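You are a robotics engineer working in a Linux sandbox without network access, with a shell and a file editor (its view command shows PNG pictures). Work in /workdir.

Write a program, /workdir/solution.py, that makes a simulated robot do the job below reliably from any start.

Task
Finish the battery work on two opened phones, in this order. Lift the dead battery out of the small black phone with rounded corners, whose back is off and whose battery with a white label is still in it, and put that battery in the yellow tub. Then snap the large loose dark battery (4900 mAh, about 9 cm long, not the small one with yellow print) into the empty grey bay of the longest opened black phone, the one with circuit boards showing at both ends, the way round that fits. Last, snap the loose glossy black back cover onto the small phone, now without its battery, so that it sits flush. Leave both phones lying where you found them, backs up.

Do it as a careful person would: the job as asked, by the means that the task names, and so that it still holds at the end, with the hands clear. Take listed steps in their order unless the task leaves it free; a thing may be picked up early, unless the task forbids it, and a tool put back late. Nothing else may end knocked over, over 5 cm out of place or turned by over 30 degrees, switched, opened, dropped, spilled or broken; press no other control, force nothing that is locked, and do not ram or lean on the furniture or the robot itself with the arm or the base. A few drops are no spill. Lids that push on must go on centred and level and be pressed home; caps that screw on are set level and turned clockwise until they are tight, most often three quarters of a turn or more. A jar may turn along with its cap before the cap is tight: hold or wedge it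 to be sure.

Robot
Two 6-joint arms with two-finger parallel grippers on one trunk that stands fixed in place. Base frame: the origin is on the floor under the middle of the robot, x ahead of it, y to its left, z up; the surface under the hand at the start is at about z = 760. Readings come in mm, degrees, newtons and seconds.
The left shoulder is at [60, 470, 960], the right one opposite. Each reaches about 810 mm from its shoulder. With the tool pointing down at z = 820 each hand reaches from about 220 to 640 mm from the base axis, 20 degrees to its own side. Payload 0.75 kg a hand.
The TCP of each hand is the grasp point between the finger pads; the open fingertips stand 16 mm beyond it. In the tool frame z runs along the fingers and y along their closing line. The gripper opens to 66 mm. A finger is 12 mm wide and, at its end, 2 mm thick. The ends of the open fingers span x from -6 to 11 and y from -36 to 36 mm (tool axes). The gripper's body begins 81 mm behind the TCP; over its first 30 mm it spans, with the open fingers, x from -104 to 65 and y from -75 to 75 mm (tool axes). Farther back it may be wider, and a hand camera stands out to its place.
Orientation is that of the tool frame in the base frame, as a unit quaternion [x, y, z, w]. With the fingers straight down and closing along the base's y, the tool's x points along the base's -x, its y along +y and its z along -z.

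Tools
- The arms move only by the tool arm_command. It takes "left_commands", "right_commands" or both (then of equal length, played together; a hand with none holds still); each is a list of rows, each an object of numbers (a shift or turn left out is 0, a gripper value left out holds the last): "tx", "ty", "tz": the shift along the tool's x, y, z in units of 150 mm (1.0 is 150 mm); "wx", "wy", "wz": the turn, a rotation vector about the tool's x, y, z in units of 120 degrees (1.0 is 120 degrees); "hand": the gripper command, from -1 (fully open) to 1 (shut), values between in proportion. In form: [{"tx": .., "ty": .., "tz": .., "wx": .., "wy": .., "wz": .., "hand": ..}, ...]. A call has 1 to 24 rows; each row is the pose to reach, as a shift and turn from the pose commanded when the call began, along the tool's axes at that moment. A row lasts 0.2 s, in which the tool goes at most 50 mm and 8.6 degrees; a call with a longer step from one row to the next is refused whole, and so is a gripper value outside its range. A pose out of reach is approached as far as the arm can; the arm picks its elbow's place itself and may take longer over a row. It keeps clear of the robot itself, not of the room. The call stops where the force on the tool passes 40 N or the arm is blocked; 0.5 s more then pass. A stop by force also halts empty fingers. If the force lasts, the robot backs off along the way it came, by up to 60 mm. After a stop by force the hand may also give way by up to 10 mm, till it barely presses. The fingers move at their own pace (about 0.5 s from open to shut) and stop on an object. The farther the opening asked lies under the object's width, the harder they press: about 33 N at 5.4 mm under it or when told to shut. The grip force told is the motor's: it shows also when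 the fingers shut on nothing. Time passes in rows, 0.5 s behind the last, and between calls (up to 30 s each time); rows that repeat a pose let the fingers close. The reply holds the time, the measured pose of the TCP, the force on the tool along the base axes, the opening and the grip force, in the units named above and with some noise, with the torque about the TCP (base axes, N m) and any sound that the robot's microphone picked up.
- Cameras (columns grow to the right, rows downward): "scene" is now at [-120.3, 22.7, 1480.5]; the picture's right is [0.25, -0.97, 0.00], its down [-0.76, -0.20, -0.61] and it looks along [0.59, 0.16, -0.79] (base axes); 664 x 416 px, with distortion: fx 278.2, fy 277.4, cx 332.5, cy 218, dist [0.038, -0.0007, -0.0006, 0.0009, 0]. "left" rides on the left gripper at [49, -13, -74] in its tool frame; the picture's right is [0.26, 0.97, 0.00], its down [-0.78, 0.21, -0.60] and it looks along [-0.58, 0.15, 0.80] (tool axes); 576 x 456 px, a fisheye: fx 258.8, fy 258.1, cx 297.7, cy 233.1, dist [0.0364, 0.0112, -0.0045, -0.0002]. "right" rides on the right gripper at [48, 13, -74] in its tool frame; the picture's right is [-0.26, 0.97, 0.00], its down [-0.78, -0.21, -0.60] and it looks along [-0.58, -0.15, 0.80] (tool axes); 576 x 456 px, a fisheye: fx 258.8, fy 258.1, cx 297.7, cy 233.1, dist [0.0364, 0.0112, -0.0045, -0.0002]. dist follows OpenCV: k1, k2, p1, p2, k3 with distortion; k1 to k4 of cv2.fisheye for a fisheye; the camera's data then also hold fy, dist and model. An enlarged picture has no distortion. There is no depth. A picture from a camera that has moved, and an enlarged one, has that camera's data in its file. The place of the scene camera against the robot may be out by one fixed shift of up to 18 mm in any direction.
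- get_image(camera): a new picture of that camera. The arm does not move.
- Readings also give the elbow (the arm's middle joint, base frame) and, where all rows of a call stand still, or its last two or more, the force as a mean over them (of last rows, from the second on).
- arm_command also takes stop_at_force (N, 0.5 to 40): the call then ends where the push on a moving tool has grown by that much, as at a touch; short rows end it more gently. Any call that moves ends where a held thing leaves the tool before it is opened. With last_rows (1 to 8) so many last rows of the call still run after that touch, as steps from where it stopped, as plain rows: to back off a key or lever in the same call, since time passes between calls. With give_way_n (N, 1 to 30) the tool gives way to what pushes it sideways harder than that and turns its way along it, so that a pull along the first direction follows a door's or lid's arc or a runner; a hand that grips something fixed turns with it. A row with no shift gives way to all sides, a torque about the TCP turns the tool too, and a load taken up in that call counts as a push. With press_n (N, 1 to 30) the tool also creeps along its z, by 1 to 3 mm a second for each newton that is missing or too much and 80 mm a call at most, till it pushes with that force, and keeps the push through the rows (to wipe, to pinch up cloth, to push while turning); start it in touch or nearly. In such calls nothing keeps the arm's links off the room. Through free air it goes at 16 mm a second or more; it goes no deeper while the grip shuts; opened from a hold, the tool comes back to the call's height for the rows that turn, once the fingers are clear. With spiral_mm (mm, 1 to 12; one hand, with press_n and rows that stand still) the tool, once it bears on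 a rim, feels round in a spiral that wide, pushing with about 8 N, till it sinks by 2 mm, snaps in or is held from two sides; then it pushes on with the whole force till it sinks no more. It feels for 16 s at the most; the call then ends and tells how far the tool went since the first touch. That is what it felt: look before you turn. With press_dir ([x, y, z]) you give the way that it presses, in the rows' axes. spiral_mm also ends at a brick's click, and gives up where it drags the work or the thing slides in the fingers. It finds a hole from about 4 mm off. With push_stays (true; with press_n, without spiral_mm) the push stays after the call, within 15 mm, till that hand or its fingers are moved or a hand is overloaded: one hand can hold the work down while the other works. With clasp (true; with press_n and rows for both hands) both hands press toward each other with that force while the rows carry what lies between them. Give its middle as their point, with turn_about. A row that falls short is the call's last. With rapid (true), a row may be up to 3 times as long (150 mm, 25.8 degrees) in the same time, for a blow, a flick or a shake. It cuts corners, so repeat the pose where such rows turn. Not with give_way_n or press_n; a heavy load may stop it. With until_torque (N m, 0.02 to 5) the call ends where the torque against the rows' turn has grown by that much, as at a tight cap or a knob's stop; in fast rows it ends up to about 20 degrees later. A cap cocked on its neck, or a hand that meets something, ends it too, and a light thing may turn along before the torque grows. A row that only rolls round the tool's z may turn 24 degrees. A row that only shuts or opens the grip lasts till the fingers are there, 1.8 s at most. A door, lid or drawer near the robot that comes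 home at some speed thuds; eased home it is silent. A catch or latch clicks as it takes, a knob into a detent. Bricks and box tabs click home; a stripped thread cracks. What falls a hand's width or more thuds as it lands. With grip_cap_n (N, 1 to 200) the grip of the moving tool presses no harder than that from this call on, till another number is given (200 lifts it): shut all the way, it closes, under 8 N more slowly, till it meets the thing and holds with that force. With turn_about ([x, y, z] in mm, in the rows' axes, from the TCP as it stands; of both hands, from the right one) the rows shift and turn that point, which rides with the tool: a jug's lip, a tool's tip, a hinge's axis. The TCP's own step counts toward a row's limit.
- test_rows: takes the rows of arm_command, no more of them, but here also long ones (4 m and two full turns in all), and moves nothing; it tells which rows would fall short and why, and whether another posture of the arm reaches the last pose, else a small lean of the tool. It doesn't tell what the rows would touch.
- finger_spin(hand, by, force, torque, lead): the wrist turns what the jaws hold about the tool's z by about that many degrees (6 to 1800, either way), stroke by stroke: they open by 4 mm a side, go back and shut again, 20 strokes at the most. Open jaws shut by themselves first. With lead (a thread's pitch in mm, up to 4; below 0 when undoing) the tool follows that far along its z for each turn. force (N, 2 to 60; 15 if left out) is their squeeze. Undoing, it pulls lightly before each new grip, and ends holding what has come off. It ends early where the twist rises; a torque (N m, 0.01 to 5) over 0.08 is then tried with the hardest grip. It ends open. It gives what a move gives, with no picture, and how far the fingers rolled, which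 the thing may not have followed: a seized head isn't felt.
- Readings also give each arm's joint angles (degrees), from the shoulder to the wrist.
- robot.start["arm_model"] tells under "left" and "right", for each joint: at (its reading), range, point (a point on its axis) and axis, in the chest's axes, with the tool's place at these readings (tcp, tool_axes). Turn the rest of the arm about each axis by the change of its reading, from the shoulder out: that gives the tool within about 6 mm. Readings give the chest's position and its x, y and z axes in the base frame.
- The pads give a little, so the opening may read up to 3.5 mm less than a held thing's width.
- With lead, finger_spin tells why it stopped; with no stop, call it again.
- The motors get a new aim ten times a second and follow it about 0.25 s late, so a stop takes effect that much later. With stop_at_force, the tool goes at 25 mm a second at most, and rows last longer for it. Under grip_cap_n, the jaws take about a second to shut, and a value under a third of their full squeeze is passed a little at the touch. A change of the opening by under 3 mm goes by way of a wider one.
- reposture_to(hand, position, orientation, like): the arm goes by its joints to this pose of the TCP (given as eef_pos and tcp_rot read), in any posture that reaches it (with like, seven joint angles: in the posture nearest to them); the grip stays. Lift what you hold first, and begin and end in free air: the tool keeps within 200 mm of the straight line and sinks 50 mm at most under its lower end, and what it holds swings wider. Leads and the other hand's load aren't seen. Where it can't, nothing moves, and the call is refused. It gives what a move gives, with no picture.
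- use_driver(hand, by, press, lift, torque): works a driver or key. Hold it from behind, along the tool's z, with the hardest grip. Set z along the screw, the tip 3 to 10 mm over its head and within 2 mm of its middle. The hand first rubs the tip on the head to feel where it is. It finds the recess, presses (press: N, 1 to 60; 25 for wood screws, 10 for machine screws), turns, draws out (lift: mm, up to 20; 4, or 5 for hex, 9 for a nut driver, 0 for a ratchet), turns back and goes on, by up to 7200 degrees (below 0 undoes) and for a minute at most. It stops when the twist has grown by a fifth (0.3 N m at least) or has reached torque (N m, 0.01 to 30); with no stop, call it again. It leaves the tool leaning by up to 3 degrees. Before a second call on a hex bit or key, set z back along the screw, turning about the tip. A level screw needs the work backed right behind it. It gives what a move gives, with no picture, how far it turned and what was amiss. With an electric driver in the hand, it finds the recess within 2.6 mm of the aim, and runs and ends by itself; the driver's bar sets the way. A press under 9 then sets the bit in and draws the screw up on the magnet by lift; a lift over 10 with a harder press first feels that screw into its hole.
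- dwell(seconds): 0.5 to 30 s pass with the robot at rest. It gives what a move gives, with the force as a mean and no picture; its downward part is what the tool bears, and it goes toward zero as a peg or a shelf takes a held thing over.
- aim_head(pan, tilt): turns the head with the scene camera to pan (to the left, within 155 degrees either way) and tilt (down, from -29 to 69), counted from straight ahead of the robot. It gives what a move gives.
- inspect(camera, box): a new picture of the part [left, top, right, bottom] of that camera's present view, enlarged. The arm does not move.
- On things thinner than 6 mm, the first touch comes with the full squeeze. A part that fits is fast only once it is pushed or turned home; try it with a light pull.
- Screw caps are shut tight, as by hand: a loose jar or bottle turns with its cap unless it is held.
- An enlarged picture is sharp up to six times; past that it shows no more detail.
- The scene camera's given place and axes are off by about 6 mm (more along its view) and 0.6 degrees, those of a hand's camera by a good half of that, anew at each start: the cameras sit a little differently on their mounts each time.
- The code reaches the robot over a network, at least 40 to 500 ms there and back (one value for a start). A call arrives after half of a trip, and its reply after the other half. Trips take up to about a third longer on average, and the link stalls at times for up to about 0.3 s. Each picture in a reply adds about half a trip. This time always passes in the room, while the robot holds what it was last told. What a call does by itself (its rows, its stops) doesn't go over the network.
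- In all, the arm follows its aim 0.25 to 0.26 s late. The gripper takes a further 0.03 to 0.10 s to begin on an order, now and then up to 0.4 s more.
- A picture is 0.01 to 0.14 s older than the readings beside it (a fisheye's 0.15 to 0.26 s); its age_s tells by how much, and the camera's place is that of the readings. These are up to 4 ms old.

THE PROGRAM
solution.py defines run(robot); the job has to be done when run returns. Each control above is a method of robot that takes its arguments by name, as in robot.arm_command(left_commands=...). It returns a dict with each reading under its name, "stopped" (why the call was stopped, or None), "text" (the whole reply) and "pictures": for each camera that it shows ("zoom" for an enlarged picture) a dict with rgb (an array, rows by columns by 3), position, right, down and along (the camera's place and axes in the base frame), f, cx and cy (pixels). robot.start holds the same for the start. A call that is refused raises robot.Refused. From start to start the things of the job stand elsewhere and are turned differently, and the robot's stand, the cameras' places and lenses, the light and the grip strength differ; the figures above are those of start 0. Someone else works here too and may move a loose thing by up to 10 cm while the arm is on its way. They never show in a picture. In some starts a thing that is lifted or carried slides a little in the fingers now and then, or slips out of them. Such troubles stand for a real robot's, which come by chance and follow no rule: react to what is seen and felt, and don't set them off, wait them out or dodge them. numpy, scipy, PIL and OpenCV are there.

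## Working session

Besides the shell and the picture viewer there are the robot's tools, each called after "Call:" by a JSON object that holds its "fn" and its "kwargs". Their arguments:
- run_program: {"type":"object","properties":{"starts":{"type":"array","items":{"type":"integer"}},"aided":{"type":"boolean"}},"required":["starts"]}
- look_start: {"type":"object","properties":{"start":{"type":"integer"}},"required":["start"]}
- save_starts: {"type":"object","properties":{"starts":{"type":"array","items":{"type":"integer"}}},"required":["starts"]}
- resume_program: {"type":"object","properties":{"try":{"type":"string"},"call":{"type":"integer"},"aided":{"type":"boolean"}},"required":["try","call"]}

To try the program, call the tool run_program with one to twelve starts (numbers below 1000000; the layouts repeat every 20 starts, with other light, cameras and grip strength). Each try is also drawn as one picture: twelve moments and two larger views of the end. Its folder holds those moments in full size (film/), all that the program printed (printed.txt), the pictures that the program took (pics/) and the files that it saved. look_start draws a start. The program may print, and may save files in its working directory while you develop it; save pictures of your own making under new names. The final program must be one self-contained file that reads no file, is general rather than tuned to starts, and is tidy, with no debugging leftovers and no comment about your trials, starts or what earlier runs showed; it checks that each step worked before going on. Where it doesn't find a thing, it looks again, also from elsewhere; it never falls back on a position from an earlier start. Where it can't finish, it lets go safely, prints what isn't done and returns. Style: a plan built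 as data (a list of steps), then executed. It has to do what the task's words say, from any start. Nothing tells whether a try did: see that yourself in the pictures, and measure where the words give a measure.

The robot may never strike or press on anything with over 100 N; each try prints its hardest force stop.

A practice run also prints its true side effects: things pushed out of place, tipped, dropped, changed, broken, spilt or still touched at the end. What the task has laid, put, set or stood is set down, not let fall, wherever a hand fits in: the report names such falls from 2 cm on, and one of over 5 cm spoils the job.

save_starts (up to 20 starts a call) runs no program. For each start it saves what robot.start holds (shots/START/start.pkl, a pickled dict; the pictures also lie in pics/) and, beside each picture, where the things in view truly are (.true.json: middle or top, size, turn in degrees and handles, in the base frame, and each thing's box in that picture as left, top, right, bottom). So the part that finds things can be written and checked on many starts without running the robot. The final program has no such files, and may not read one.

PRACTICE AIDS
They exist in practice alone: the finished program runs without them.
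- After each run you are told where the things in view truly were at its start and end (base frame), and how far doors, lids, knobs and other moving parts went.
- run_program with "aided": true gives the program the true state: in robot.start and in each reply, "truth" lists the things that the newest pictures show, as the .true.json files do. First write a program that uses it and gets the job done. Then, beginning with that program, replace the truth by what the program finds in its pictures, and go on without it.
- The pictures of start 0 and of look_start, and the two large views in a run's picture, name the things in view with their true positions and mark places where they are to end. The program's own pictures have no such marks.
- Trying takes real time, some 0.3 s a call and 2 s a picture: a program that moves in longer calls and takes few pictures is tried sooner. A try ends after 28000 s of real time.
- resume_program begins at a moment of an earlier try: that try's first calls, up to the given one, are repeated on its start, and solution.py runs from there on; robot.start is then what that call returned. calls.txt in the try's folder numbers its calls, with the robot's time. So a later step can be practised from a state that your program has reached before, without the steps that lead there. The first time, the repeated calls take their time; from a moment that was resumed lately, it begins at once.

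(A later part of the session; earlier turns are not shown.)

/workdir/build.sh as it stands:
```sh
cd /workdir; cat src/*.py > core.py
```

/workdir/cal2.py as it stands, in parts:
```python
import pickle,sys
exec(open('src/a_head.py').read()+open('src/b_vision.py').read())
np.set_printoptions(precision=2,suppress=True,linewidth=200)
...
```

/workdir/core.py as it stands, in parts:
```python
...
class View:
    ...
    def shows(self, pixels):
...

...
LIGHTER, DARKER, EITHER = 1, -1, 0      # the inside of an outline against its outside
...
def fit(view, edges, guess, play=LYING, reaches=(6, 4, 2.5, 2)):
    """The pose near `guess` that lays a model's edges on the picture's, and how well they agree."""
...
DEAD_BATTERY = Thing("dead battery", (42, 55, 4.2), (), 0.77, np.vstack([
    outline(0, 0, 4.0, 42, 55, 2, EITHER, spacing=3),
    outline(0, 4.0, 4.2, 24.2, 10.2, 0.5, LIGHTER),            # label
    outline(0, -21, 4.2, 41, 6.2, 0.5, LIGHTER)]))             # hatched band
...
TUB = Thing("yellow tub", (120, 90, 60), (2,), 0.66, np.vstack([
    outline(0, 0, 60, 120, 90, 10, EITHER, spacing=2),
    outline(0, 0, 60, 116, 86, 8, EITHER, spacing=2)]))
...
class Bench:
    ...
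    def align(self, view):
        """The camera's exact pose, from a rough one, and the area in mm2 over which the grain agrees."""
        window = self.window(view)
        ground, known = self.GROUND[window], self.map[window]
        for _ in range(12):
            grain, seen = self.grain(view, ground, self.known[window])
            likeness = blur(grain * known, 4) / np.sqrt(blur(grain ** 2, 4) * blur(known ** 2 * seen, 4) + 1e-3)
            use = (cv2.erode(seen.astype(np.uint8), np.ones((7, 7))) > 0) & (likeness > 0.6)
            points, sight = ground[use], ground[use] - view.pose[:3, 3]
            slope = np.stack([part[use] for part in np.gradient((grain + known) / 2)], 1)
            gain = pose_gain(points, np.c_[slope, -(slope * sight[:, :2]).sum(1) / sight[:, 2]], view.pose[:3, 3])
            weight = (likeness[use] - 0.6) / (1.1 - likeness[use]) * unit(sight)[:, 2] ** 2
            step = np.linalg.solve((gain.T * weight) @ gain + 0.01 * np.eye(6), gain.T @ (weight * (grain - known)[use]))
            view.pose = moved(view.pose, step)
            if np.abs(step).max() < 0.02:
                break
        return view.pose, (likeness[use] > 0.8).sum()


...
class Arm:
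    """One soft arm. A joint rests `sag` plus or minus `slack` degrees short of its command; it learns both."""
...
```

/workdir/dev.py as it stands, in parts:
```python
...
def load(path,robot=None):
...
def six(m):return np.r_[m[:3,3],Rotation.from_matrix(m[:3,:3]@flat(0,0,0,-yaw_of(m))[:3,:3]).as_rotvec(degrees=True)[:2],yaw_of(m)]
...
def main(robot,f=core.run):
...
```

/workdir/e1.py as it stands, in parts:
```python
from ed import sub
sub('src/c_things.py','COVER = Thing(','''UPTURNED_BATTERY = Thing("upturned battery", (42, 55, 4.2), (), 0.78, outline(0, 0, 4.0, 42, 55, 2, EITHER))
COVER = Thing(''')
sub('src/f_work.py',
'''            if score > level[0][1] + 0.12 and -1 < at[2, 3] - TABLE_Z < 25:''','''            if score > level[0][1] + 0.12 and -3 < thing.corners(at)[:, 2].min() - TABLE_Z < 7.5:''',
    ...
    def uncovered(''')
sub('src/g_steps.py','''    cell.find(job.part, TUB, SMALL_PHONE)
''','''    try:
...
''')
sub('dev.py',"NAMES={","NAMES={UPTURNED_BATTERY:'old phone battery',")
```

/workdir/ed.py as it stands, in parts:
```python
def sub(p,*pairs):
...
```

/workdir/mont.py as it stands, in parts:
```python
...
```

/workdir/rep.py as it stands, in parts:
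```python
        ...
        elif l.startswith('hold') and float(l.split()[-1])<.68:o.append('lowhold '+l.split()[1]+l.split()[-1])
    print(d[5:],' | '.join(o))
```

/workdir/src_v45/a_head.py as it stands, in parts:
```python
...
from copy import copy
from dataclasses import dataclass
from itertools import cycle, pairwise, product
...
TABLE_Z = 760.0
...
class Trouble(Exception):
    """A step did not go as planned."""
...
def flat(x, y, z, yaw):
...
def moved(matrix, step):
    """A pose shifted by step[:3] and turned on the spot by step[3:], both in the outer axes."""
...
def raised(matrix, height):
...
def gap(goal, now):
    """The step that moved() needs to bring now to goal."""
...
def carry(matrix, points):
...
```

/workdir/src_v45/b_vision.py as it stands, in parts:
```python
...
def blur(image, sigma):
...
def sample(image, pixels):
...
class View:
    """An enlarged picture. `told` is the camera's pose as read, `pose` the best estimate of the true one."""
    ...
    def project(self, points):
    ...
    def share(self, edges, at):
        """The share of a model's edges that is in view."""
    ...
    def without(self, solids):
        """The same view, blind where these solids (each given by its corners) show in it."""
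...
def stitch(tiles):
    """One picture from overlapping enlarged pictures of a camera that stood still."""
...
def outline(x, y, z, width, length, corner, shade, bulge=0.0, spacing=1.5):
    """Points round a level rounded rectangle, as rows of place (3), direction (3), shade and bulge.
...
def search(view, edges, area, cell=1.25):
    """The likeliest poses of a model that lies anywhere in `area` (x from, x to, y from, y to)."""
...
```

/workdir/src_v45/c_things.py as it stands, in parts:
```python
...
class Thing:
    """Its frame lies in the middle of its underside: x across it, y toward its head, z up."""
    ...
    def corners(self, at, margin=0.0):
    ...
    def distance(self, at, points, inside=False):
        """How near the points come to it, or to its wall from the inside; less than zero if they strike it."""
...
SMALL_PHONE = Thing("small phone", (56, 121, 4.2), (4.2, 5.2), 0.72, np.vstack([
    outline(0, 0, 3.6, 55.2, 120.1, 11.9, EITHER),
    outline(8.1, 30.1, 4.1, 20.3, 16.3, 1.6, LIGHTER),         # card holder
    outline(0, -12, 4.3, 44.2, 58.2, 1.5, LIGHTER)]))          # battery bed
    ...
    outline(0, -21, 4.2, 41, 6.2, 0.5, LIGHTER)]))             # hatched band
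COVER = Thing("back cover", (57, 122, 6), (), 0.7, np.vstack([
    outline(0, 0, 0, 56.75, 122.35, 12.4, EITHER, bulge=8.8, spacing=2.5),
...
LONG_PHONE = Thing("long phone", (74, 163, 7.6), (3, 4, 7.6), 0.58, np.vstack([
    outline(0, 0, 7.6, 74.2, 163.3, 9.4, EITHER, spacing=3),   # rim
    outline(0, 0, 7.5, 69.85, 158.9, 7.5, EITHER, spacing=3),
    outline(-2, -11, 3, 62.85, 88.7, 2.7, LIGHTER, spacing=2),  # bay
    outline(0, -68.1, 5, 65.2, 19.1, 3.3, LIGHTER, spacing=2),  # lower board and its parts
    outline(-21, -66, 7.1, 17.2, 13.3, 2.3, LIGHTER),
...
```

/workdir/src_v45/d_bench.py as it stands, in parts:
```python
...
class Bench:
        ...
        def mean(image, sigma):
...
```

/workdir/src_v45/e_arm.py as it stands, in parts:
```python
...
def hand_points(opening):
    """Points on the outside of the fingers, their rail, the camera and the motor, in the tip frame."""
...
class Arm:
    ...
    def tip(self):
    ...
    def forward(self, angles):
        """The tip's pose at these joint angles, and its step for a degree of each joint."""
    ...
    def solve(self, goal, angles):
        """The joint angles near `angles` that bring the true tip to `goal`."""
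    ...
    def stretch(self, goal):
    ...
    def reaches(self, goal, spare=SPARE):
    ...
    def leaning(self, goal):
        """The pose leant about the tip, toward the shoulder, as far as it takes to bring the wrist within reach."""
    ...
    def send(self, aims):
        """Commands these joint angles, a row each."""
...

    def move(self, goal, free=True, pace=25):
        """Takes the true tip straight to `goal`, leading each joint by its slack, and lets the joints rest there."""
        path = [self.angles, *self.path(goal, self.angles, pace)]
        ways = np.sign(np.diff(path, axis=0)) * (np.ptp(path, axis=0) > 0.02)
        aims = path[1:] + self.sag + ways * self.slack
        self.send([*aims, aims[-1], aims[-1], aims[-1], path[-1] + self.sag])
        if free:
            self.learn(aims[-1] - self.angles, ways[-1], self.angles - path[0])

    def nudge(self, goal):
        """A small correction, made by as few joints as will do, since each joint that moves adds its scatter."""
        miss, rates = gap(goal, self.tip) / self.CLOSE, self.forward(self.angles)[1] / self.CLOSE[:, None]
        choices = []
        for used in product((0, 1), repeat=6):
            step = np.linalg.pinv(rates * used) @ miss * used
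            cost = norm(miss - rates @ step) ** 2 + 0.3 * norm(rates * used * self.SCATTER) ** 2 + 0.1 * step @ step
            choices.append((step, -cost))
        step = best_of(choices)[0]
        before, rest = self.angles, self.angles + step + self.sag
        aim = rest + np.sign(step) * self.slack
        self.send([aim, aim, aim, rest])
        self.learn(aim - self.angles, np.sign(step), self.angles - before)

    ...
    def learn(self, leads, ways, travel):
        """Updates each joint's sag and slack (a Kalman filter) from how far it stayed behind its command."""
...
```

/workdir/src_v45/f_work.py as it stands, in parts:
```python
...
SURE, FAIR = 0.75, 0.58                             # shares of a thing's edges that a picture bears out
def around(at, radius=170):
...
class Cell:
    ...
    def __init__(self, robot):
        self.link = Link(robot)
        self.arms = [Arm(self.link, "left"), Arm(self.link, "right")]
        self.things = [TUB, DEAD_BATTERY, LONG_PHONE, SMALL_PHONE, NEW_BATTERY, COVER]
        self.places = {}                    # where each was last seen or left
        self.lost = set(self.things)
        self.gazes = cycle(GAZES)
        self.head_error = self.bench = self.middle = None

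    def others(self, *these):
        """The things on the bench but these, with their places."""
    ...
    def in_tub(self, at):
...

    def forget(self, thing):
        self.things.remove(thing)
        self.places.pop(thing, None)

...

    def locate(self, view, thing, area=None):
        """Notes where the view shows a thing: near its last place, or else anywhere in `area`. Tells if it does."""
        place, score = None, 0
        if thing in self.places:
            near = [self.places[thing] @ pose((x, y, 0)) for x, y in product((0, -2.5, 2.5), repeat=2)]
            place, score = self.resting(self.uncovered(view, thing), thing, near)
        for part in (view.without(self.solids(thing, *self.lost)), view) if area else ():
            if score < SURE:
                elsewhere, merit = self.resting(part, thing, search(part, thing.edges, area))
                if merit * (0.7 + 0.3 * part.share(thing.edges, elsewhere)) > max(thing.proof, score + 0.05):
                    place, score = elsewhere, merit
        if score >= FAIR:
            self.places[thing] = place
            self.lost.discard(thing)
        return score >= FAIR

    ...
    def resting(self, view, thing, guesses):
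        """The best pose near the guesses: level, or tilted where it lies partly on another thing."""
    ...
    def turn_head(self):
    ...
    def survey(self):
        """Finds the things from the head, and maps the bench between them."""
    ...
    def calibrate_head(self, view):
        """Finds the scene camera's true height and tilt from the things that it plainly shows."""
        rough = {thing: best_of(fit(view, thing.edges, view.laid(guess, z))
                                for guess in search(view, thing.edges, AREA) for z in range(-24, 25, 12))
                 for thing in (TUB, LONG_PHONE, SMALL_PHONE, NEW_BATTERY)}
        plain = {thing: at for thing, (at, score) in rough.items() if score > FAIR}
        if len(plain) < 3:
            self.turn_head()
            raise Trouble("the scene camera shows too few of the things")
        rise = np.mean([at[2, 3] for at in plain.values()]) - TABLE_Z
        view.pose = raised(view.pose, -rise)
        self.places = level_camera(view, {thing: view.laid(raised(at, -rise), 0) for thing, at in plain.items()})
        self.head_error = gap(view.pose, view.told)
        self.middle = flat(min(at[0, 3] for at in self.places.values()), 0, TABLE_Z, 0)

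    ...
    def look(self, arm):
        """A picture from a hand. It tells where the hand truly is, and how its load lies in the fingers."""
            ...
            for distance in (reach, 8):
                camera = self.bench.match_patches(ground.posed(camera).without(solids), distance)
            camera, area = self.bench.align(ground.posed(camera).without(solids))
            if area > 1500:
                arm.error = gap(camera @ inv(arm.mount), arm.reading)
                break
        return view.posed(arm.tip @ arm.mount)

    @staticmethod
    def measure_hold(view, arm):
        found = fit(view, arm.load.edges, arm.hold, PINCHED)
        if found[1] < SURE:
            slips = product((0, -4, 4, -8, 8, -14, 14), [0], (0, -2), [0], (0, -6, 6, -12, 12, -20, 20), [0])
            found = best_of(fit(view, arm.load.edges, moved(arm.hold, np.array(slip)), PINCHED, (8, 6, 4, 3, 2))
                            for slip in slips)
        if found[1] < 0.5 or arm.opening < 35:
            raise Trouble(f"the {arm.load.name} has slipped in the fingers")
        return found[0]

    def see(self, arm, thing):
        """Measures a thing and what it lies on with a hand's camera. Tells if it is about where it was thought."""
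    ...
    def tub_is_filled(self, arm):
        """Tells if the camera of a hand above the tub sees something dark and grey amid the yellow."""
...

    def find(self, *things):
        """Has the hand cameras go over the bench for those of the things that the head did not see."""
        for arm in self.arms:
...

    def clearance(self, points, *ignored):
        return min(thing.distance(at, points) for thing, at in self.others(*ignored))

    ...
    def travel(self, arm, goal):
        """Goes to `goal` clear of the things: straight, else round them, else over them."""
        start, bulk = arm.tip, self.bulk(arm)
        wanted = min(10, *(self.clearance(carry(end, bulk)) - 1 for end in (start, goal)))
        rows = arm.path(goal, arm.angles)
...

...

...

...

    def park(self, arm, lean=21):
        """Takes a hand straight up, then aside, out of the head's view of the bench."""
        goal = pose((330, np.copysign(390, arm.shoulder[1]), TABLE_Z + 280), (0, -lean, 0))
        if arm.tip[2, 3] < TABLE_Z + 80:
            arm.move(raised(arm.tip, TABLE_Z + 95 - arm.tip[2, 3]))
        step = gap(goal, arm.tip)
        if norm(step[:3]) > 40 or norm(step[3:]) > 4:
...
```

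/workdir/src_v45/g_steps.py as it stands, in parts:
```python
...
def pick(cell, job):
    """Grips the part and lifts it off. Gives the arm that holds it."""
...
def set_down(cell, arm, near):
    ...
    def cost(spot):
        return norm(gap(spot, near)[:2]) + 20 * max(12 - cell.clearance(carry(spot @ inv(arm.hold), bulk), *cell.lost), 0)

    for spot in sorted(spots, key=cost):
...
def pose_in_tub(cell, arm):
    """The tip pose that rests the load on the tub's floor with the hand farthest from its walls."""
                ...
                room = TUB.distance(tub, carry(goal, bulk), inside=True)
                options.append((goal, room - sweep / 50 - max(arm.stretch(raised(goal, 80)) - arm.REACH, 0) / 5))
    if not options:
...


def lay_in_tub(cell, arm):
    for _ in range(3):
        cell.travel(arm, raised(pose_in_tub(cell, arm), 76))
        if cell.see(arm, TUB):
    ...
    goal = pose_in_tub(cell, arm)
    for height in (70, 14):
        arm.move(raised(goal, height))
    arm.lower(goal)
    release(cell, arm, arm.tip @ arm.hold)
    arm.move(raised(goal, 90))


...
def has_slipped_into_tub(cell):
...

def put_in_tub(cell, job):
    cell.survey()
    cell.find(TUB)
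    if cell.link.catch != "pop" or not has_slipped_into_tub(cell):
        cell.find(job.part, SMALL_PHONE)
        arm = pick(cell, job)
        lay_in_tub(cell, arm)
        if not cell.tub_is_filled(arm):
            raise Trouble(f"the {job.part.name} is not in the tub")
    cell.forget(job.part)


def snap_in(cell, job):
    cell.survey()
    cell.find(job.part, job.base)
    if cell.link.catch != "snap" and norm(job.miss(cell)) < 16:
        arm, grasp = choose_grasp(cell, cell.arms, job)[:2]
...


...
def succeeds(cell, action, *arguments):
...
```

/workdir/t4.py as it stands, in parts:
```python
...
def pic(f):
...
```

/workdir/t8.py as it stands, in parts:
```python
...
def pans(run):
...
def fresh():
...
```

View /workdir/v/a.png

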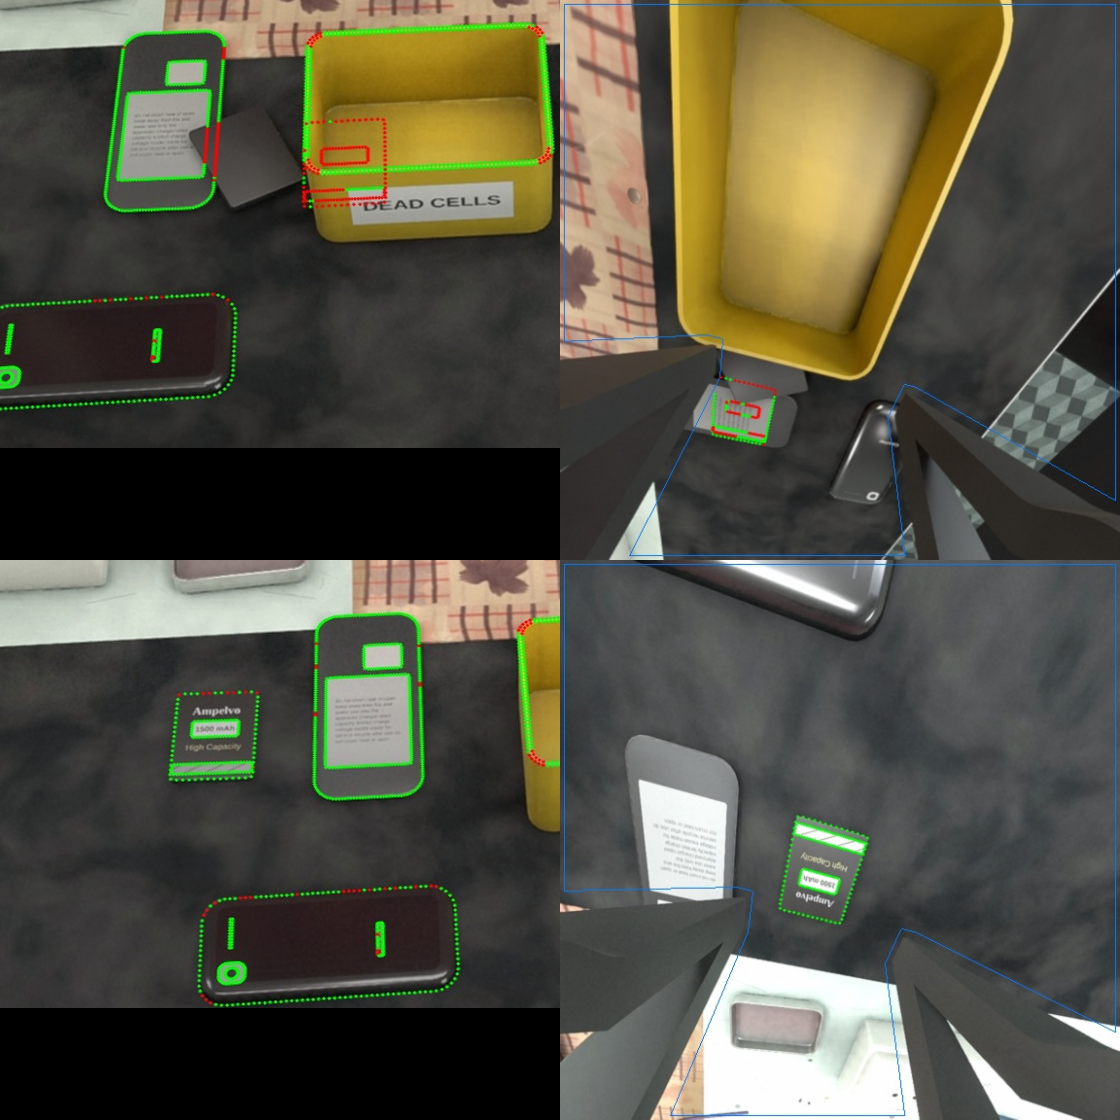

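```bash
cd /workdir; grep -A75 -m1 'STOP' runs/047_start105/out.txt | tr -s ' ' | grep -v 'yellow tub {\| look \|locate\|nudge' | cut -c1-170 | head -40; sed -n 30,36p runs/047_start105/calls.txt | cut -c1-250; python3 - <<'EOF'
import glob,re,numpy as np
for f in sorted(glob.glob('runs/04[0357]*/out.txt')):
    best=[]
    for l in open(f):
        m=re.search(r'move (\w+) +\[(.*?)\].* F \[(.*?)\]',l)
        if m:best.append((round(np.linalg.norm(eval(m[3]))),m[1],' '.join(m[2].split()[:5])))
    print(f[5:-8],max(best))
EOF
```

```text
 STOP 33 stopped in row 4 (left hand): the force on the tool passed its limit at 40 N (the readings are from after the stop); the commanded pose is now the measured one {
 TRUE dead battery {'centre': [367.0, -106.0, 845.0], 'yaw': -92.0, 'tilt': 21, 'foot_top_z': [832.0, 858.0]}
Trouble: stopped in row 4 (left hand): the force on the tool passed its limit at 40 N (the readings are from after the stop); the commanded pose is now the measured one
 34 grip left 0 40.7
>> set_down call 34
 35 t61.5 move left [401.5 124.1 843.7 0.1 2.4 -1.8] miss [ 0.5 -0.7 3.1 -1.3 -1. 0.4] F [5.8, -3.6, -0.5] w 40.7 
 36 t63.8 move left [401.5 124.1 789.8 0.1 2.4 -1.8] miss [ 1.4 -1. -1.8 0. 0. -0.1] F [-1.6, 1.1, -1.9] w 40.7 
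 37 t65.8 move left [401.5 124.1 770.8 0.1 2.4 -1.8] miss [ 1.8 -1. 0.3 -0.1 -0.2 -0.2] F [4.2, -5.4, -3.7] w 40.7 
 38 t69.2 move left [401.5 124.1 759.3 0.1 2.4 -1.8] miss [-1.4 0.1 0.3 -0.1 0.2 0. ] F [-5.7, 4.7, -1.8] w 40.7 {'free': False, 'pace': 1.2}
 release at [-0.07 -1.39 -1.21 -0.21 -0.11 0.03]
 39 grip left 47.7 47.7
 40 t73.2 move left [400.6 124.5 855. 0.1 2.5 -1.9] miss [-0.5 0.8 -3.2 0.2 0.2 -0.1] F [-0.1, -0.6, -3.6] w 47.7 
 41 t77.3 move left [ 330. 390. 1040. 0. -21. 0.] miss [-4.3 2.2 4.5 -0.9 -0.9 -0.1] F [5.5, -2.1, 7.3] w 47.7 
>> put_in_tub call 41
 head [ 0. 0. -8.79 -0.41 0.05 0. ]
 49 grip right 66 65.9
 50 t84.3 move right [372.2 -95.3 860. 0. 0. 0. ] miss [-6.1 -3.7 -8.9 -1.3 0.8 -0.2] F [-1.1, -1.1, -1.9] w 65.9 
 tub filled False
 53 t90.2 move right [ 330. -390. 1040. 0. -21. 0.] miss [ 0.7 0.1 9.1 0.5 -0.9 0.4] F [-5.6, -4.0, -6.5] w 65.9 
>> pick call 53
 grasp left [ 0. 0. 0. 0. 0. 90.] (42, np.True_) cpu 0.3
 54 grip left 53 52.9
 55 t95.9 move left [396.4 123.5 865. -0. 0. -1.5] miss [ -4.3 -1. -10.3 1. 0.9 0.1] F [-2.6, 2.1, -1.2] w 52.9 
 grasp left [ 0. 0. 0. 0. 0. 90.] (42, np.True_) cpu 0.3
 57 t99.3 move left [396.3 123.5 786. -0. 0. -1.6] miss [-0.3 -0.8 0.9 -0.3 -0.2 0.2] F [8.4, -8.9, -0.4] w 52.9 
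 59 t101.6 move left [396.5 123.5 769.2 -0. 0. -1.6] miss [-1.2 -0.5 -0.9 0.2 0.2 0.3] F [0.2, -0.1, -0.3] w 52.9 
 62 t107.7 move left [396.5 123.5 758.5 -0. 0. -1.6] miss [ 0.5 -2.6 2.1 -0.3 -0.2 0. ] F [4.2, -5.4, -0.1] w 52.5 {'free': False, 'pace': 1.2}
 64 grip left 0 40.7
 65 t111.9 move left [396.7 121.2 784.5 -0.2 -0.1 -1.4] miss [-1.7 0.4 -3.1 0.3 0.4 -0. ] F [-3.6, 3.8, -4.3] w 40.7 
 TRUE dead battery {'centre': [394.0, 127.0, 783.0], 'yaw': -91.0, 'tilt': 0, 'foot_top_z': [781.0, 786.0]}
 66 t114.9 move left [394.9 121.6 849.4 0.1 0.3 -1.4] miss [-1.2 0.8 -0.9 0.3 0.2 0. ] F [-0.1, 0.2, -1.5] w 40.0 
 STOP 67 stopped in row 4 (left hand): the held thing left the tool; the commanded pose is now the measured one {'left_contact_force': [11.4, -13.1, -2.6], 'left_gripper_
 TRUE dead battery {'centre': [390.0, 137.0, 762.0], 'yaw': 74.0, 'tilt': 180, 'foot_top_z': [760.0, 764.0]}
Trouble: stopped in row 4 (left hand): the held thing left the tool; the commanded pose is now the measured one
 68 grip left 0 0.0
 69 t121.5 move left [ 330. 390. 1040. 0. -21. 0.] miss [-2.1 4.4 11.9 -0.9 -1.2 -0.4] F [1.6, 1.0, 6.0] w 0.0 
>> put_in_tub call 69
 head [ 0. 0. -8.79 -0.41 0.05 0. ]
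 77 grip right 66 65.9
 78 t130.1 move right [372.2 -95.3 860. 0. 0. 0. ] miss [-9.7 -3.8 -7.7 -1.3 1.1 -0. ] F [-6.4, -6.8, -1.9] w 65.9 
30 53.8 s arm_command
31 53.9 s inspect
32 54.0 s inspect
33 56.9 s arm_command
34 57.9 s arm_command
35 61.5 s arm_command
36 63.8 s arm_command
040_start10 (22, 'left', '408.4 1.9 835.7 -4.8 -4.5')
040_start11 (23, 'left', '362. -39.9 838.6 -8.6 -2.9')
040_start14 (21, 'left', '419.6 -59.9 785.9 -13. -10.')
040_start25 (30, 'left', '377.8 -110.9 849.9 -17.3 -10.1')
040_start6 (16, 'left', '415.1 9.5 764.2 -3.8 -3.5')
040_start8 (21, 'left', '361.3 -51. 843.5 -6.9 -4.1')
043_start1 (25, 'left', '357.2 -43.4 838.9 -9.5 -3.7')
043_start11 (25, 'left', '362.6 -39.8 838.6 -8.5 -3.4')
043_start12 (27, 'left', '416.1 13.9 763.6 -3.8 -1.3')
043_start13 (24, 'left', '366.8 -52.2 858.4 -8.5 -5.8')
043_start15 (26, 'left', '365.4 -51.7 782.4 -8.5 -4.6')
043_start16 (19, 'left', '359.7 -57.4 857.8 -7.7 -5.')
045_start17 (24, 'left', '368.9 -47. 838.6 -8.5 -5.9')
045_start18 (20, 'left', '363.8 -2.1 838.9 -0. -0.')
045_start19 (26, 'left', '409.1 -63.2 865.8 -14.8 -8.2')
045_start23 (19, 'left', '425.7 2.8 779.4 -4. -2.9')
045_start27 (25, 'left', '347.4 -50.5 843.3 -6.9 -4.')
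045_start29 (26, 'left', '430.9 -54.1 848.9 -13.6 -10.2')
047_start100 (18, 'right', '456.5 -192. 767.1 -0.5 -0.3')
047_start101 (23, 'left', '367.8 -51.1 858.4 -8.6 -3.9')
047_start103 (29, 'right', '425.9 -20. 910. 9.3 -7.6')
047_start105 (28, 'left', '393.1 20. 910. -0.8 -0.6')
047_start106 (18, 'left', '416.3 4.8 764.1 -3.9 -3.1')
047_start107 (28, 'left', '364. -45.5 856.8 -6.8 -4.3')
047_start108 (24, 'left', '364.3 -55.5 857.8 -7.7 -2.')
047_start109 (22, 'left', '419.3 -63.4 842.5 -13.9 -7.4')
047_start110 (19, 'left', '452.5 152.1 772.1 -0.1 9.9')
047_start111 (22, 'left', '363.9 -63.6 858.8 -9.4 -3.2')
047_start112 (21, 'left', '408.2 1.2 839.8 -2.4 -1.8')
047_start114 (19, 'left', '406.4 -72.8 787.4 -15.8 -5.1')
```

```bash
cd /workdir; cat t8.py; cat > t9.py <<'EOF'
from dev import *
cell,job=load('runs/047_start105/cp41.pkl');arm=cell.arms[0]
print(arm.pivots, norm(np.diff(arm.pivots,axis=0),axis=1), arm.slack)
arm.load=DEAD_BATTERY;arm.hold=flat(0,0,-.8,-90);arm.opening=40.7
for tub in (cell.places[TUB],flat(420,-40,760,-90)):
  cell.places[TUB]=tub
  for R in (575,565,555,545):
    Arm.REACH=R
    g=pose_in_tub(cell,arm);bulk=np.vstack([hand_points(arm.opening + 7), arm.load.corners(arm.hold)])
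    a=arm.solve(raised(g,76),arm.angles);J=arm.forward(a)[1].copy();J[:3]=np.degrees(J[:3])/1000
    print(R,six(g).round(0),'room %.1f'%TUB.distance(tub,carry(g,bulk),True),'stretch %.0f %.0f'%(arm.stretch(g),arm.stretch(raised(g,76))),'N per Nm',norm(inv(J.T)[:3],axis=0).round(1),a.round(0))
EOF
python3 t9.py
```

```text
from dev import *
import dev,core,glob,json
from t4 import pic
dev.RECORD=False
def pans(run):
    fs=sorted(glob.glob(run+'/pics/*_zoom.png')); fs=[f for f in fs if json.load(open(f[:-4]+'.json'))['position'][2]>1300]
    return [fs[i:i+6] for i in range(0,len(fs)-5,6)]
def fresh():
    c=Cell.__new__(Cell); c.arms=[]; c.things=[TUB, DEAD_BATTERY, LONG_PHONE, SMALL_PHONE, NEW_BATTERY, COVER]; c.places={}; c.lost=set(c.things); c.head_error=None; return c
if __name__=='__main__':
  for run in sys.argv[1:]:
    c=fresh(); print(run)
    v=View(stitch([pic(f) for f in pans(run)[0]])); c.calibrate_head(v); c.places={}
    for t in c.things: c.locate(v,t,AREA)
[[ 60.  470.  -48.1]
 [ 60.  470.    0. ]
 [187.2 281.6 204.6]
 [298.2 117.3 230.5]
 [353.7  35.1 243.4]
 [352.7  36.5 138.7]] [ 48.1  305.84 199.97 100.02 104.71] [0.15 1.06 0.23 0.14 0.22 0.24]
575 [ 372. -111.  773.  -17.   -9.    2.] room 8.9 stretch 584 591 N per Nm [ 1.7  7.6 15.   0.7  7.7  1.9] [62. 57. 37.  0. 66. 62.]
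565 [ 372. -111.  775.  -19.  -11.    2.] room 6.1 stretch 573 580 N per Nm [ 1.7  5.9 11.4  0.8  6.   2. ] [62. 53. 45.  0. 59. 62.]
555 [ 369. -111.  776.  -22.  -13.    2.] room 3.3 stretch 561 568 N per Nm [1.8 5.  9.5 1.  5.1 2.2] [62. 50. 52. -0. 52. 62.]
545 [ 369. -111.  778.  -24.  -14.    3.] room 0.4 stretch 551 558 N per Nm [1.8 4.5 8.4 1.2 4.6 2.4] [62. 47. 57. -0. 46. 62.]
575 [420. -52. 771. -11.  -8.   1.] room 8.9 stretch 576 584 N per Nm [ 1.7  6.4 12.4  0.5  6.5  1.9] [55. 54. 42.  0. 69. 55.]
565 [420. -55. 772. -14. -10.   1.] room 9.0 stretch 568 575 N per Nm [ 1.8  5.5 10.5  0.6  5.6  2. ] [55. 51. 48.  0. 63. 55.]
555 [423. -58. 774. -15. -11.   1.] room 8.5 stretch 565 572 N per Nm [ 1.8  5.3 10.1  0.7  5.4  2. ] [55. 50. 50.  0. 60. 55.]
545 [423. -58. 775. -18. -13.   2.] room 7.5 stretch 554 561 N per Nm [1.8 4.7 8.8 0.9 4.8 2.2] [55. 47. 55.  0. 54. 55.]
```

```bash
cd /workdir; cat > t11.py <<'EOF'
from t8 import *
import io,contextlib
from mont import mont
UP=Thing("upturned battery", (42, 55, 4.2), (), 0.78, outline(0, 0, 4.0, 42, 55, 2, EITHER))
def rough(view,at):
    px=view.project(carry(at,np.mgrid[-17:18,-23:24,4:5].T[0]))
    t=np.log(sample(blur(view.rgb.mean(2),1),px)+30)
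    return (t-blur(t,3)).std(),np.abs(t-blur(t,3)).max(),np.exp(t.mean())-30
CASES=[('047_start103',(430,106),(1,2,3,4)),('047_start105',(390,137),(2,4,5)),('042_start6',(445,134),(-1,))]
ims=[]
for run,true,idx in CASES:
    P=pans('runs/'+run);c=fresh()
    with contextlib.redirect_stdout(io.StringIO()):
        first=View(stitch([pic(f) for f in (P if '042' not in run else pans('runs/040_start6'))[0]]));c.calibrate_head(first)
    for k in idx:
        v=View(stitch([pic(f) for f in P[k]]));v.pose=moved(v.told,c.head_error)
        with contextlib.redirect_stdout(io.StringIO()):
            for t in c.things:
                if t is not DEAD_BATTERY:c.locate(v,t,AREA)
        part=v.without([TUB.corners(c.places[TUB],3)])
        G=search(part,UP.edges,around(flat(true[0],true[1]-40,0,0)))
        print(run,k,len(P))
        R=[]
        for n,g in enumerate(G):
            at,sc=c.resting(part,UP,[g]);R.append((sc,n,at))
        for sc,n,at in sorted(R,key=lambda r:-r[0])[:4]:
            print('  ','TRUE' if norm(at[:2,3]-true)<14 else '    ',n,six(at).round(0),'%.2f'%sc,'first %.2f'%fit(first,UP.edges,at)[1],'share %.2f'%part.share(UP.edges,at),np.array(rough(v,at)).round(3)*(100,100,1))
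EOF
python3 t11.py
```

```text
047_start103 1 8
        1 [411. 108. 768.   5.   1. 117.] 0.93 first 0.17 share 0.90 [ 0.9   5.2  46.37]
        0 [481. 151. 764.  -0.  -0.  -1.] 0.78 first 0.62 share 1.00 [11.9  51.2  57.94]
        15 [438. 151. 765.  -0.  -0.  -0.] 0.75 first 0.68 share 1.00 [ 11.7   58.3  122.26]
        11 [429. 157. 767.  -2.  -4.  88.] 0.72 first 0.69 share 1.00 [ 10.    50.6  131.51]
047_start103 2 8
        1 [411. 108. 769.   5.   1. 118.] 0.95 first 0.20 share 0.90 [ 0.9   5.9  46.38]
        0 [481. 151. 764.  -0.  -0.  -1.] 0.78 first 0.62 share 1.00 [11.9  50.9  57.97]
        15 [438. 151. 765.  -0.  -0.  -1.] 0.76 first 0.68 share 1.00 [ 11.7   57.9  122.22]
        12 [411. 107. 766.   2.   5. 117.] 0.75 first 0.19 share 0.90 [ 1.    5.9  46.99]
047_start103 3 8
        1 [411. 105. 767.   5.   1. 118.] 0.95 first 0.17 share 0.94 [ 1.1  5.9 46.4]
        11 [437. 148. 764.  -0.  -0.  -0.] 0.79 first 0.68 share 1.00 [ 11.6   55.2  123.29]
        0 [478. 148. 765.  -0.  -0.  -1.] 0.78 first 0.61 share 1.00 [11.9  52.3  57.81]
        6 [563. 206. 760.   0.  -0.   4.] 0.68 first 0.61 share 1.00 [  2.8   16.4  102.57]
047_start103 4 8
        1 [413. 110. 769.   5.   1. 117.] 0.92 first 0.21 share 0.89 [ 1.    5.2  47.41]
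        0 [483. 153. 764.   0.  -0.  -1.] 0.75 first 0.62 share 1.00 [11.8  50.3  58.03]
        14 [440. 154. 765.  -0.  -0.  -0.] 0.75 first 0.48 share 1.00 [ 11.4   56.8  119.76]
        3 [567. 218. 760.   0.  -0.   4.] 0.73 first 0.59 share 1.00 [  1.5    9.   103.46]
047_start105 2 8
   TRUE 2 [391. 131. 760.  -0.   0.  74.] 0.82 first 0.05 share 1.00 [ 0.5   2.3  53.48]
        1 [448.  44. 764.  -0.  -0.  -1.] 0.81 first 0.57 share 1.00 [12.3  53.7  67.19]
        6 [371.  44. 764.   0.   0.   0.] 0.77 first 0.73 share 1.00 [ 10.1   52.3  103.41]
        5 [390.  44. 764.  -0.   0.  -0.] 0.76 first 0.68 share 1.00 [ 11.5   54.7  145.07]
047_start105 4 8
        1 [447.  44. 764.  -0.  -0.  -0.] 0.82 first 0.57 share 1.00 [12.2  54.1  67.21]
   TRUE 2 [391. 131. 760.  -0.   0.  74.] 0.81 first 0.06 share 1.00 [ 0.7   3.3  53.85]
        7 [389.  44. 764.  -0.   0.   0.] 0.77 first 0.70 share 1.00 [ 11.6   54.7  145.09]
        8 [370.  44. 764.  -0.   0.  -0.] 0.75 first 0.74 share 1.00 [ 10.2   51.5  103.19]
047_start105 5 8
        8 [390.  44. 764.  -0.   0.  -0.] 0.85 first 0.68 share 1.00 [ 11.4   54.6  145.49]
   TRUE 2 [392. 131. 760.  -0.  -0.  74.] 0.85 first 0.05 share 1.00 [ 0.6   3.1  55.99]
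        1 [448.  43. 765.  -0.  -0.  -0.] 0.83 first 0.57 share 1.00 [12.   51.7  67.02]
        7 [370.  44. 765.  -0.   0.  -0.] 0.77 first 0.75 share 1.00 [ 10.5   52.3  105.72]
042_start6 -1 2
   TRUE 0 [445. 134. 764.  -0.   0.  50.] 0.88 first 0.26 share 1.00 [ 0.7   2.7  47.41]
        6 [577. 235. 760.   0.  -0.   5.] 0.77 first 0.77 share 1.00 [  1.8    9.9  111.71]
        2 [578. 220. 760.   0.  -0.   5.] 0.76 first 0.76 share 1.00 [  1.5   10.2  112.43]
        1 [495. 155. 764.  -0.  -0.  -0.] 0.75 first 0.56 share 1.00 [12.1  50.8  63.58]
```

```bash
cd /workdir; cat > e2.py <<'EOF'
from ed import sub
sub('src/c_things.py','COVER = Thing(','UPTURNED_BATTERY = Thing("upturned battery", (42, 55, 4.2), (), 0.64, outline(0, 0, 4.0, 42, 55, 2, EITHER))\nCOVER = Thing(',
'''            step = np.linalg.solve((gain.T * weight) @ gain + 0.01 * np.eye(6), gain.T @ (weight * (grain - known)[use]))
''','''            pull = gain.T @ (weight * (grain - known)[use])
            step = np.linalg.solve((gain.T * weight) @ gain + 0.01 * np.eye(6), pull)
''')
sub('src/f_work.py',
'[TUB, DEAD_BATTERY, LONG_PHONE,','[TUB, DEAD_BATTERY, UPTURNED_BATTERY, LONG_PHONE,',
'self.head_error = self.bench = self.middle = None','self.head_error = self.first_view = self.bench = self.middle = None',
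('    def forget','    def locate'),'''    def lose(self, *things):
        self.places = {thing: at for thing, at in self.places.items() if thing not in things}
        self.lost.update(things)

    def finish_with(self, *things):
        self.lose(*things)
        self.things = [thing for thing in self.things if thing not in things]

    def uncovered(self, view, thing):
        """The view, blind where what stands higher may hide a thing."""
        own = self.places[thing]

        def hides(other, at):
            return not self.in_tub(own) if other is TUB else at[2, 3] > own[2, 3] + 2.5 and thing is not TUB

        return view.without([other.corners(at, 1) for other, at in self.others(thing, *self.lost) if hides(other, at)])

    def candidates(self, view, thing, area):
        """Where a thing may lie. One without print must show a bare face, in an outline that was not there at first."""
        def bare_and_new(at):
            pixels = view.project(carry(at, np.mgrid[-16:17, -22:23, 4:5].T[0]))
            face = np.log(sample(view.rgb, pixels).mean(2) + 30)
            return (face - blur(face, 3)).std() < 0.04 and fit(self.first_view, thing.edges, at)[1] < 0.5

        return [at for at in search(view, thing.edges, area) if thing is not UPTURNED_BATTERY or bare_and_new(at)]

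''',
'''            if score < SURE:
                elsewhere, merit = self.resting(part, thing, search(part, thing.edges, area))''',
'''            if score < SURE and (guesses := self.candidates(part, thing, area)):
                elsewhere, merit = self.resting(part, thing, guesses)''',
'        self.head_error = gap(view.pose, view.told)\n','        self.head_error, self.first_view = gap(view.pose, view.told), view\n',
('    def find(','    def clearance'),'''    def find(self, *faces):
        """Gives the face that a thing shows. If the head saw none, the hand cameras go over the bench."""
        for arm in self.arms:
            for y, x in product((20, 170, 320), (130, 0)):
                goal = arm.leaning(flat(self.middle[0, 3] + x, np.copysign(y, arm.shoulder[1]), TABLE_Z + 150, 0))
                if self.lost.issuperset(faces) and arm.reaches(goal):
                    arm.move(goal)
                    view = self.look(arm)
                    for face in faces:
                        self.locate(view, face, around(goal, 220))
            self.park(arm)
        if self.lost.issuperset(faces):
            self.turn_head()
            raise Trouble(f"the {faces[0].name} is not to be seen")
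        return next(face for face in faces if face not in self.lost)

''',
'''        start, bulk = arm.tip, self.bulk(arm)
''','''        if self.in_tub(arm.tip):
            self.rise(arm)
        start, bulk = arm.tip, self.bulk(arm)
''',
'''    def park(self''','''    @staticmethod
    def rise(arm):
        """Takes a hand straight up, above all the things."""
        if arm.tip[2, 3] < TABLE_Z + 75:
            arm.move(arm.leaning(raised(arm.tip, TABLE_Z + 95 - arm.tip[2, 3])))

    def park(self''',
'''        if arm.tip[2, 3] < TABLE_Z + 80:
            arm.move(raised(arm.tip, TABLE_Z + 95 - arm.tip[2, 3]))
''','''        self.rise(arm)
''',
'Takes a hand straight up, then aside,','Takes a hand up and aside,')
sub('src/e_arm.py',
('    def move(','    def nudge'),'''    def move(self, goal, free=True, pace=25, restarts=2):
        """Takes the true tip straight to `goal`, leading each joint by its slack, and lets the joints rest there."""
        path = [self.angles, *self.path(goal, self.angles, pace)]
        ways = np.sign(np.diff(path, axis=0)) * (np.ptp(path, axis=0) > 0.02)
        aims = path[1:] + self.sag + ways * self.slack
        try:
            self.send([*aims, aims[-1], aims[-1], aims[-1], path[-1] + self.sag])
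        except Trouble as stop:
            # In an outstretched arm, the joints' friction alone can read as a force that stops it.
            if restarts and "force" in str(stop) and self.stretch(self.tip) > self.REACH - 25:
                return self.move(goal, free, min(pace, 8), restarts - 1)
            raise
        if free:
            self.learn(aims[-1] - self.angles, ways[-1], self.angles - path[0])

''')
sub('src/g_steps.py',
('def put_in_tub','def snap_in'),'''def put_in_tub(cell, job):
    faces, loose = (DEAD_BATTERY, UPTURNED_BATTERY), cell.link.catch == "pop"
    if loose:       # it may have fallen anywhere, either way up
        cell.lose(*faces)
    cell.survey()
    cell.find(TUB)
    if not loose or not has_slipped_into_tub(cell):
        cell.find(SMALL_PHONE)
        arm = pick(cell, replace(job, part=cell.find(*faces)))
        lay_in_tub(cell, arm)
        if not cell.tub_is_filled(arm):
            raise Trouble(f"the {job.part.name} is not in the tub")
    cell.finish_with(*faces)


''',
'''    cell.find(job.part, job.base)
''','''    cell.find(job.part)
    cell.find(job.base)
''',
'cell.forget(job.part)','cell.finish_with(job.part)',
'raised(pose_in_tub(cell, arm), 76))','arm.leaning(raised(pose_in_tub(cell, arm), 77)))',
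'''    for height in (70, 14):
        arm.move(raised(goal, height))
''','''    arm.move(arm.leaning(raised(goal, 70)))
    arm.move(raised(goal, 14))
''',
'    arm.move(raised(goal, 90))','    cell.rise(arm)',
'max(arm.stretch(raised(goal, 80)) - arm.REACH, 0) / 5','max(arm.stretch(goal) - arm.REACH, 0) / 4',
'''        return norm(gap(spot, near)[:2]) + 20 * max(12 - cell.clearance(carry(spot @ inv(arm.hold), bulk), *cell.lost), 0)
''','''        room = cell.clearance(carry(spot @ inv(arm.hold), bulk), *cell.lost)
        return norm(gap(spot, near)[:2]) + 20 * max(12 - room, 0)
''')
sub('src/a_head.py','import dataclass','import dataclass, replace')
sub('dev.py',"NAMES={","NAMES={UPTURNED_BATTERY:'old phone battery',")
sub('rep.py',"    print(d[5:],' | '.join(o))","""    t=' | '.join(o);t=re.sub(r'STOP(\\d+) \\| Trouble: stopped in row \\d+ \\((\\w+) hand\\): the held thing left[^|]*',r'SLIP\\1 ',t)
    t=re.sub(r'(NF H [^|]*\\| ){3,}','NF... | ',t);print(d[5:],t[:900])""")
EOF
python3 e2.py && sh build.sh && python3 -c "import dev" && cp dev_solution.py solution.py; awk 'length>120{print FILENAME": "FNR": "length}' core.py
cat > solution.py <<'EOF'
import sys; sys.path.insert(0,'/workdir')
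from dev import *
import core,dev,t8
dev.RECORD=True
def go(robot):
    d='/workdir/runs/047_start103'
    cell,job=load(d+'/cp33.pkl',robot)
    v=View(stitch([t8.pic(f) for f in t8.pans(d)[0]]));v.pose=moved(v.told,cell.head_error);cell.first_view=v
    cell.things.insert(2,UPTURNED_BATTERY)
    for _ in range(3):
        done=succeeds(cell,core.put_in_tub,job);succeeds(cell,clear_hands)
        if done:break
def run(robot):main(robot,go)
EOF
ls runs/047_start10[35]/*.pkl
```

```text
core.py: 462: 121
core.py: 739: 122
core.py: 1040: 122
runs/047_start103/cp126.pkl
runs/047_start103/cp165.pkl
runs/047_start103/cp204.pkl
runs/047_start103/cp243.pkl
runs/047_start103/cp33.pkl
runs/047_start103/cp48.pkl
runs/047_start103/cp7.pkl
runs/047_start103/cp87.pkl
runs/047_start103/views.pkl
runs/047_start105/cp124.pkl
runs/047_start105/cp163.pkl
runs/047_start105/cp202.pkl
runs/047_start105/cp241.pkl
runs/047_start105/cp41.pkl
runs/047_start105/cp69.pkl
runs/047_start105/cp7.pkl
runs/047_start105/cp85.pkl
runs/047_start105/views.pklTraceback (most recent call last):
  File "/workdir/e2.py", line 2, in <module>
    sub('src/c_things.py','COVER = Thing(','UPTURNED_BATTERY = Thing("upturned battery", (42, 55, 4.2), (), 0.64, outline(0, 0, 4.0, 42, 55, 2, EITHER))\nCOVER = Thing(',
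    ~~~^^^^^^^^^^^^^^^^^^^^^^^^^^^^^^^^^^^^^^^^^^^^^^^^^^^^^^^^^^^^^^^^^^^^^^^^^^^^^^^^^^^^^^^^^^^^^^^^^^^^^^^^^^^^^^^^^^^^^^^^^^^^^^^^^^^^^^^^^^^^^^^^^^^^^^^^^^^^^^^^^^^
    '''            step = np.linalg.solve((gain.T * weight) @ gain + 0.01 * np.eye(6), gain.T @ (weight * (grain - known)[use]))
    ^^^^^^^^^^^^^^^^^^^^^^^^^^^^^^^^^^^^^^^^^^^^^^^^^^^^^^^^^^^^^^^^^^^^^^^^^^^^^^^^^^^^^^^^^^^^^^^^^^^^^^^^^^^^^^^^^^^^^^^^^^^^
    ''','''            pull = gain.T @ (weight * (grain - known)[use])
    ^^^^^^^^^^^^^^^^^^^^^^^^^^^^^^^^^^^^^^^^^^^^^^^^^^^^^^^^^^^^^^^^^^
                step = np.linalg.solve((gain.T * weight) @ gain + 0.01 * np.eye(6), pull)
                ^^^^^^^^^^^^^^^^^^^^^^^^^^^^^^^^^^^^^^^^^^^^^^^^^^^^^^^^^^^^^^^^^^^^^^^^^
    ''')
    ^^^^
  File "/workdir/ed.py", line 7, in sub
    assert s.count(a)==1,(a,s.count(a))
           ^^^^^^^^^^^^^
AssertionError: ('            step = np.linalg.solve((gain.T * weight) @ gain + 0.01 * np.eye(6), gain.T @ (weight * (grain - known)[use]))\n', 0)
```

```bash
cd /workdir; sed -i "3s|^'''|)\nsub('src/d_bench.py','''|" e2.py; python3 e2.py && sh build.sh && python3 -c "import dev,t8"; awk 'length>120{print FILENAME": "FNR": "length}' core.py
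```

```text
(no output)
```

Call:
{"fn": "resume_program", "kwargs": {"try": "047_start103", "call": 33, "aided": true}}

```text
start 103: the program ran to its end; ended at 229 s after 72 calls; force stops 0; side effects: none; picture: runs/048_start103/film.png
truly, at the start (base frame, mm): black smartphone middle [460.0, 150.0, 762.0], turned -90.0 degrees; old phone battery middle [448.0, 150.0, 766.0], turned -90.0 degrees; yellow dead cell tub middle [420.0, 10.0, 790.0], turned -90.0 degrees; opened smartphone middle [408.0, -192.0, 764.0], turned 168.0 degrees; black back cover middle [320.0, 170.0, 763.0], turned 0.0 degrees; large phone battery middle [310.0, -150.0, 762.0], turned 0.0 degrees; steel screw tray middle [575.0, 220.0, 766.0], turned -86.0 degrees; red socket switch middle [600.0, 403.0, 798.0], turned to -12.0 degrees (shut -12.0, open 12.0); white phone frame middle [627.0, -219.0, 764.0], turned -63.0 degrees
truly, at the end (base frame, mm): black smartphone middle [457.0, 149.0, 762.0], turned -91.0 degrees; old phone battery middle [417.0, -9.0, 764.0], turned 0.0 degrees; yellow dead cell tub middle [420.0, 10.0, 790.0], turned -90.0 degrees; opened smartphone middle [408.0, -192.0, 764.0], turned 168.0 degrees; black back cover middle [320.0, 170.0, 763.0], turned 0.0 degrees; red socket switch middle [600.0, 403.0, 798.0], turned to -12.0 degrees (shut -12.0, open 12.0); large phone battery middle [310.0, -150.0, 762.0], turned 0.0 degrees; steel screw tray middle [575.0, 220.0, 766.0], turned -86.0 degrees; main circuit board middle [641.0, -368.0, 761.0], turned -91.0 degrees
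truly, parts that move: red socket switch turns from -12 (shut) to 12 (open) degrees: -12 at the start, -12 to -12 on the way, -12 at the end
```

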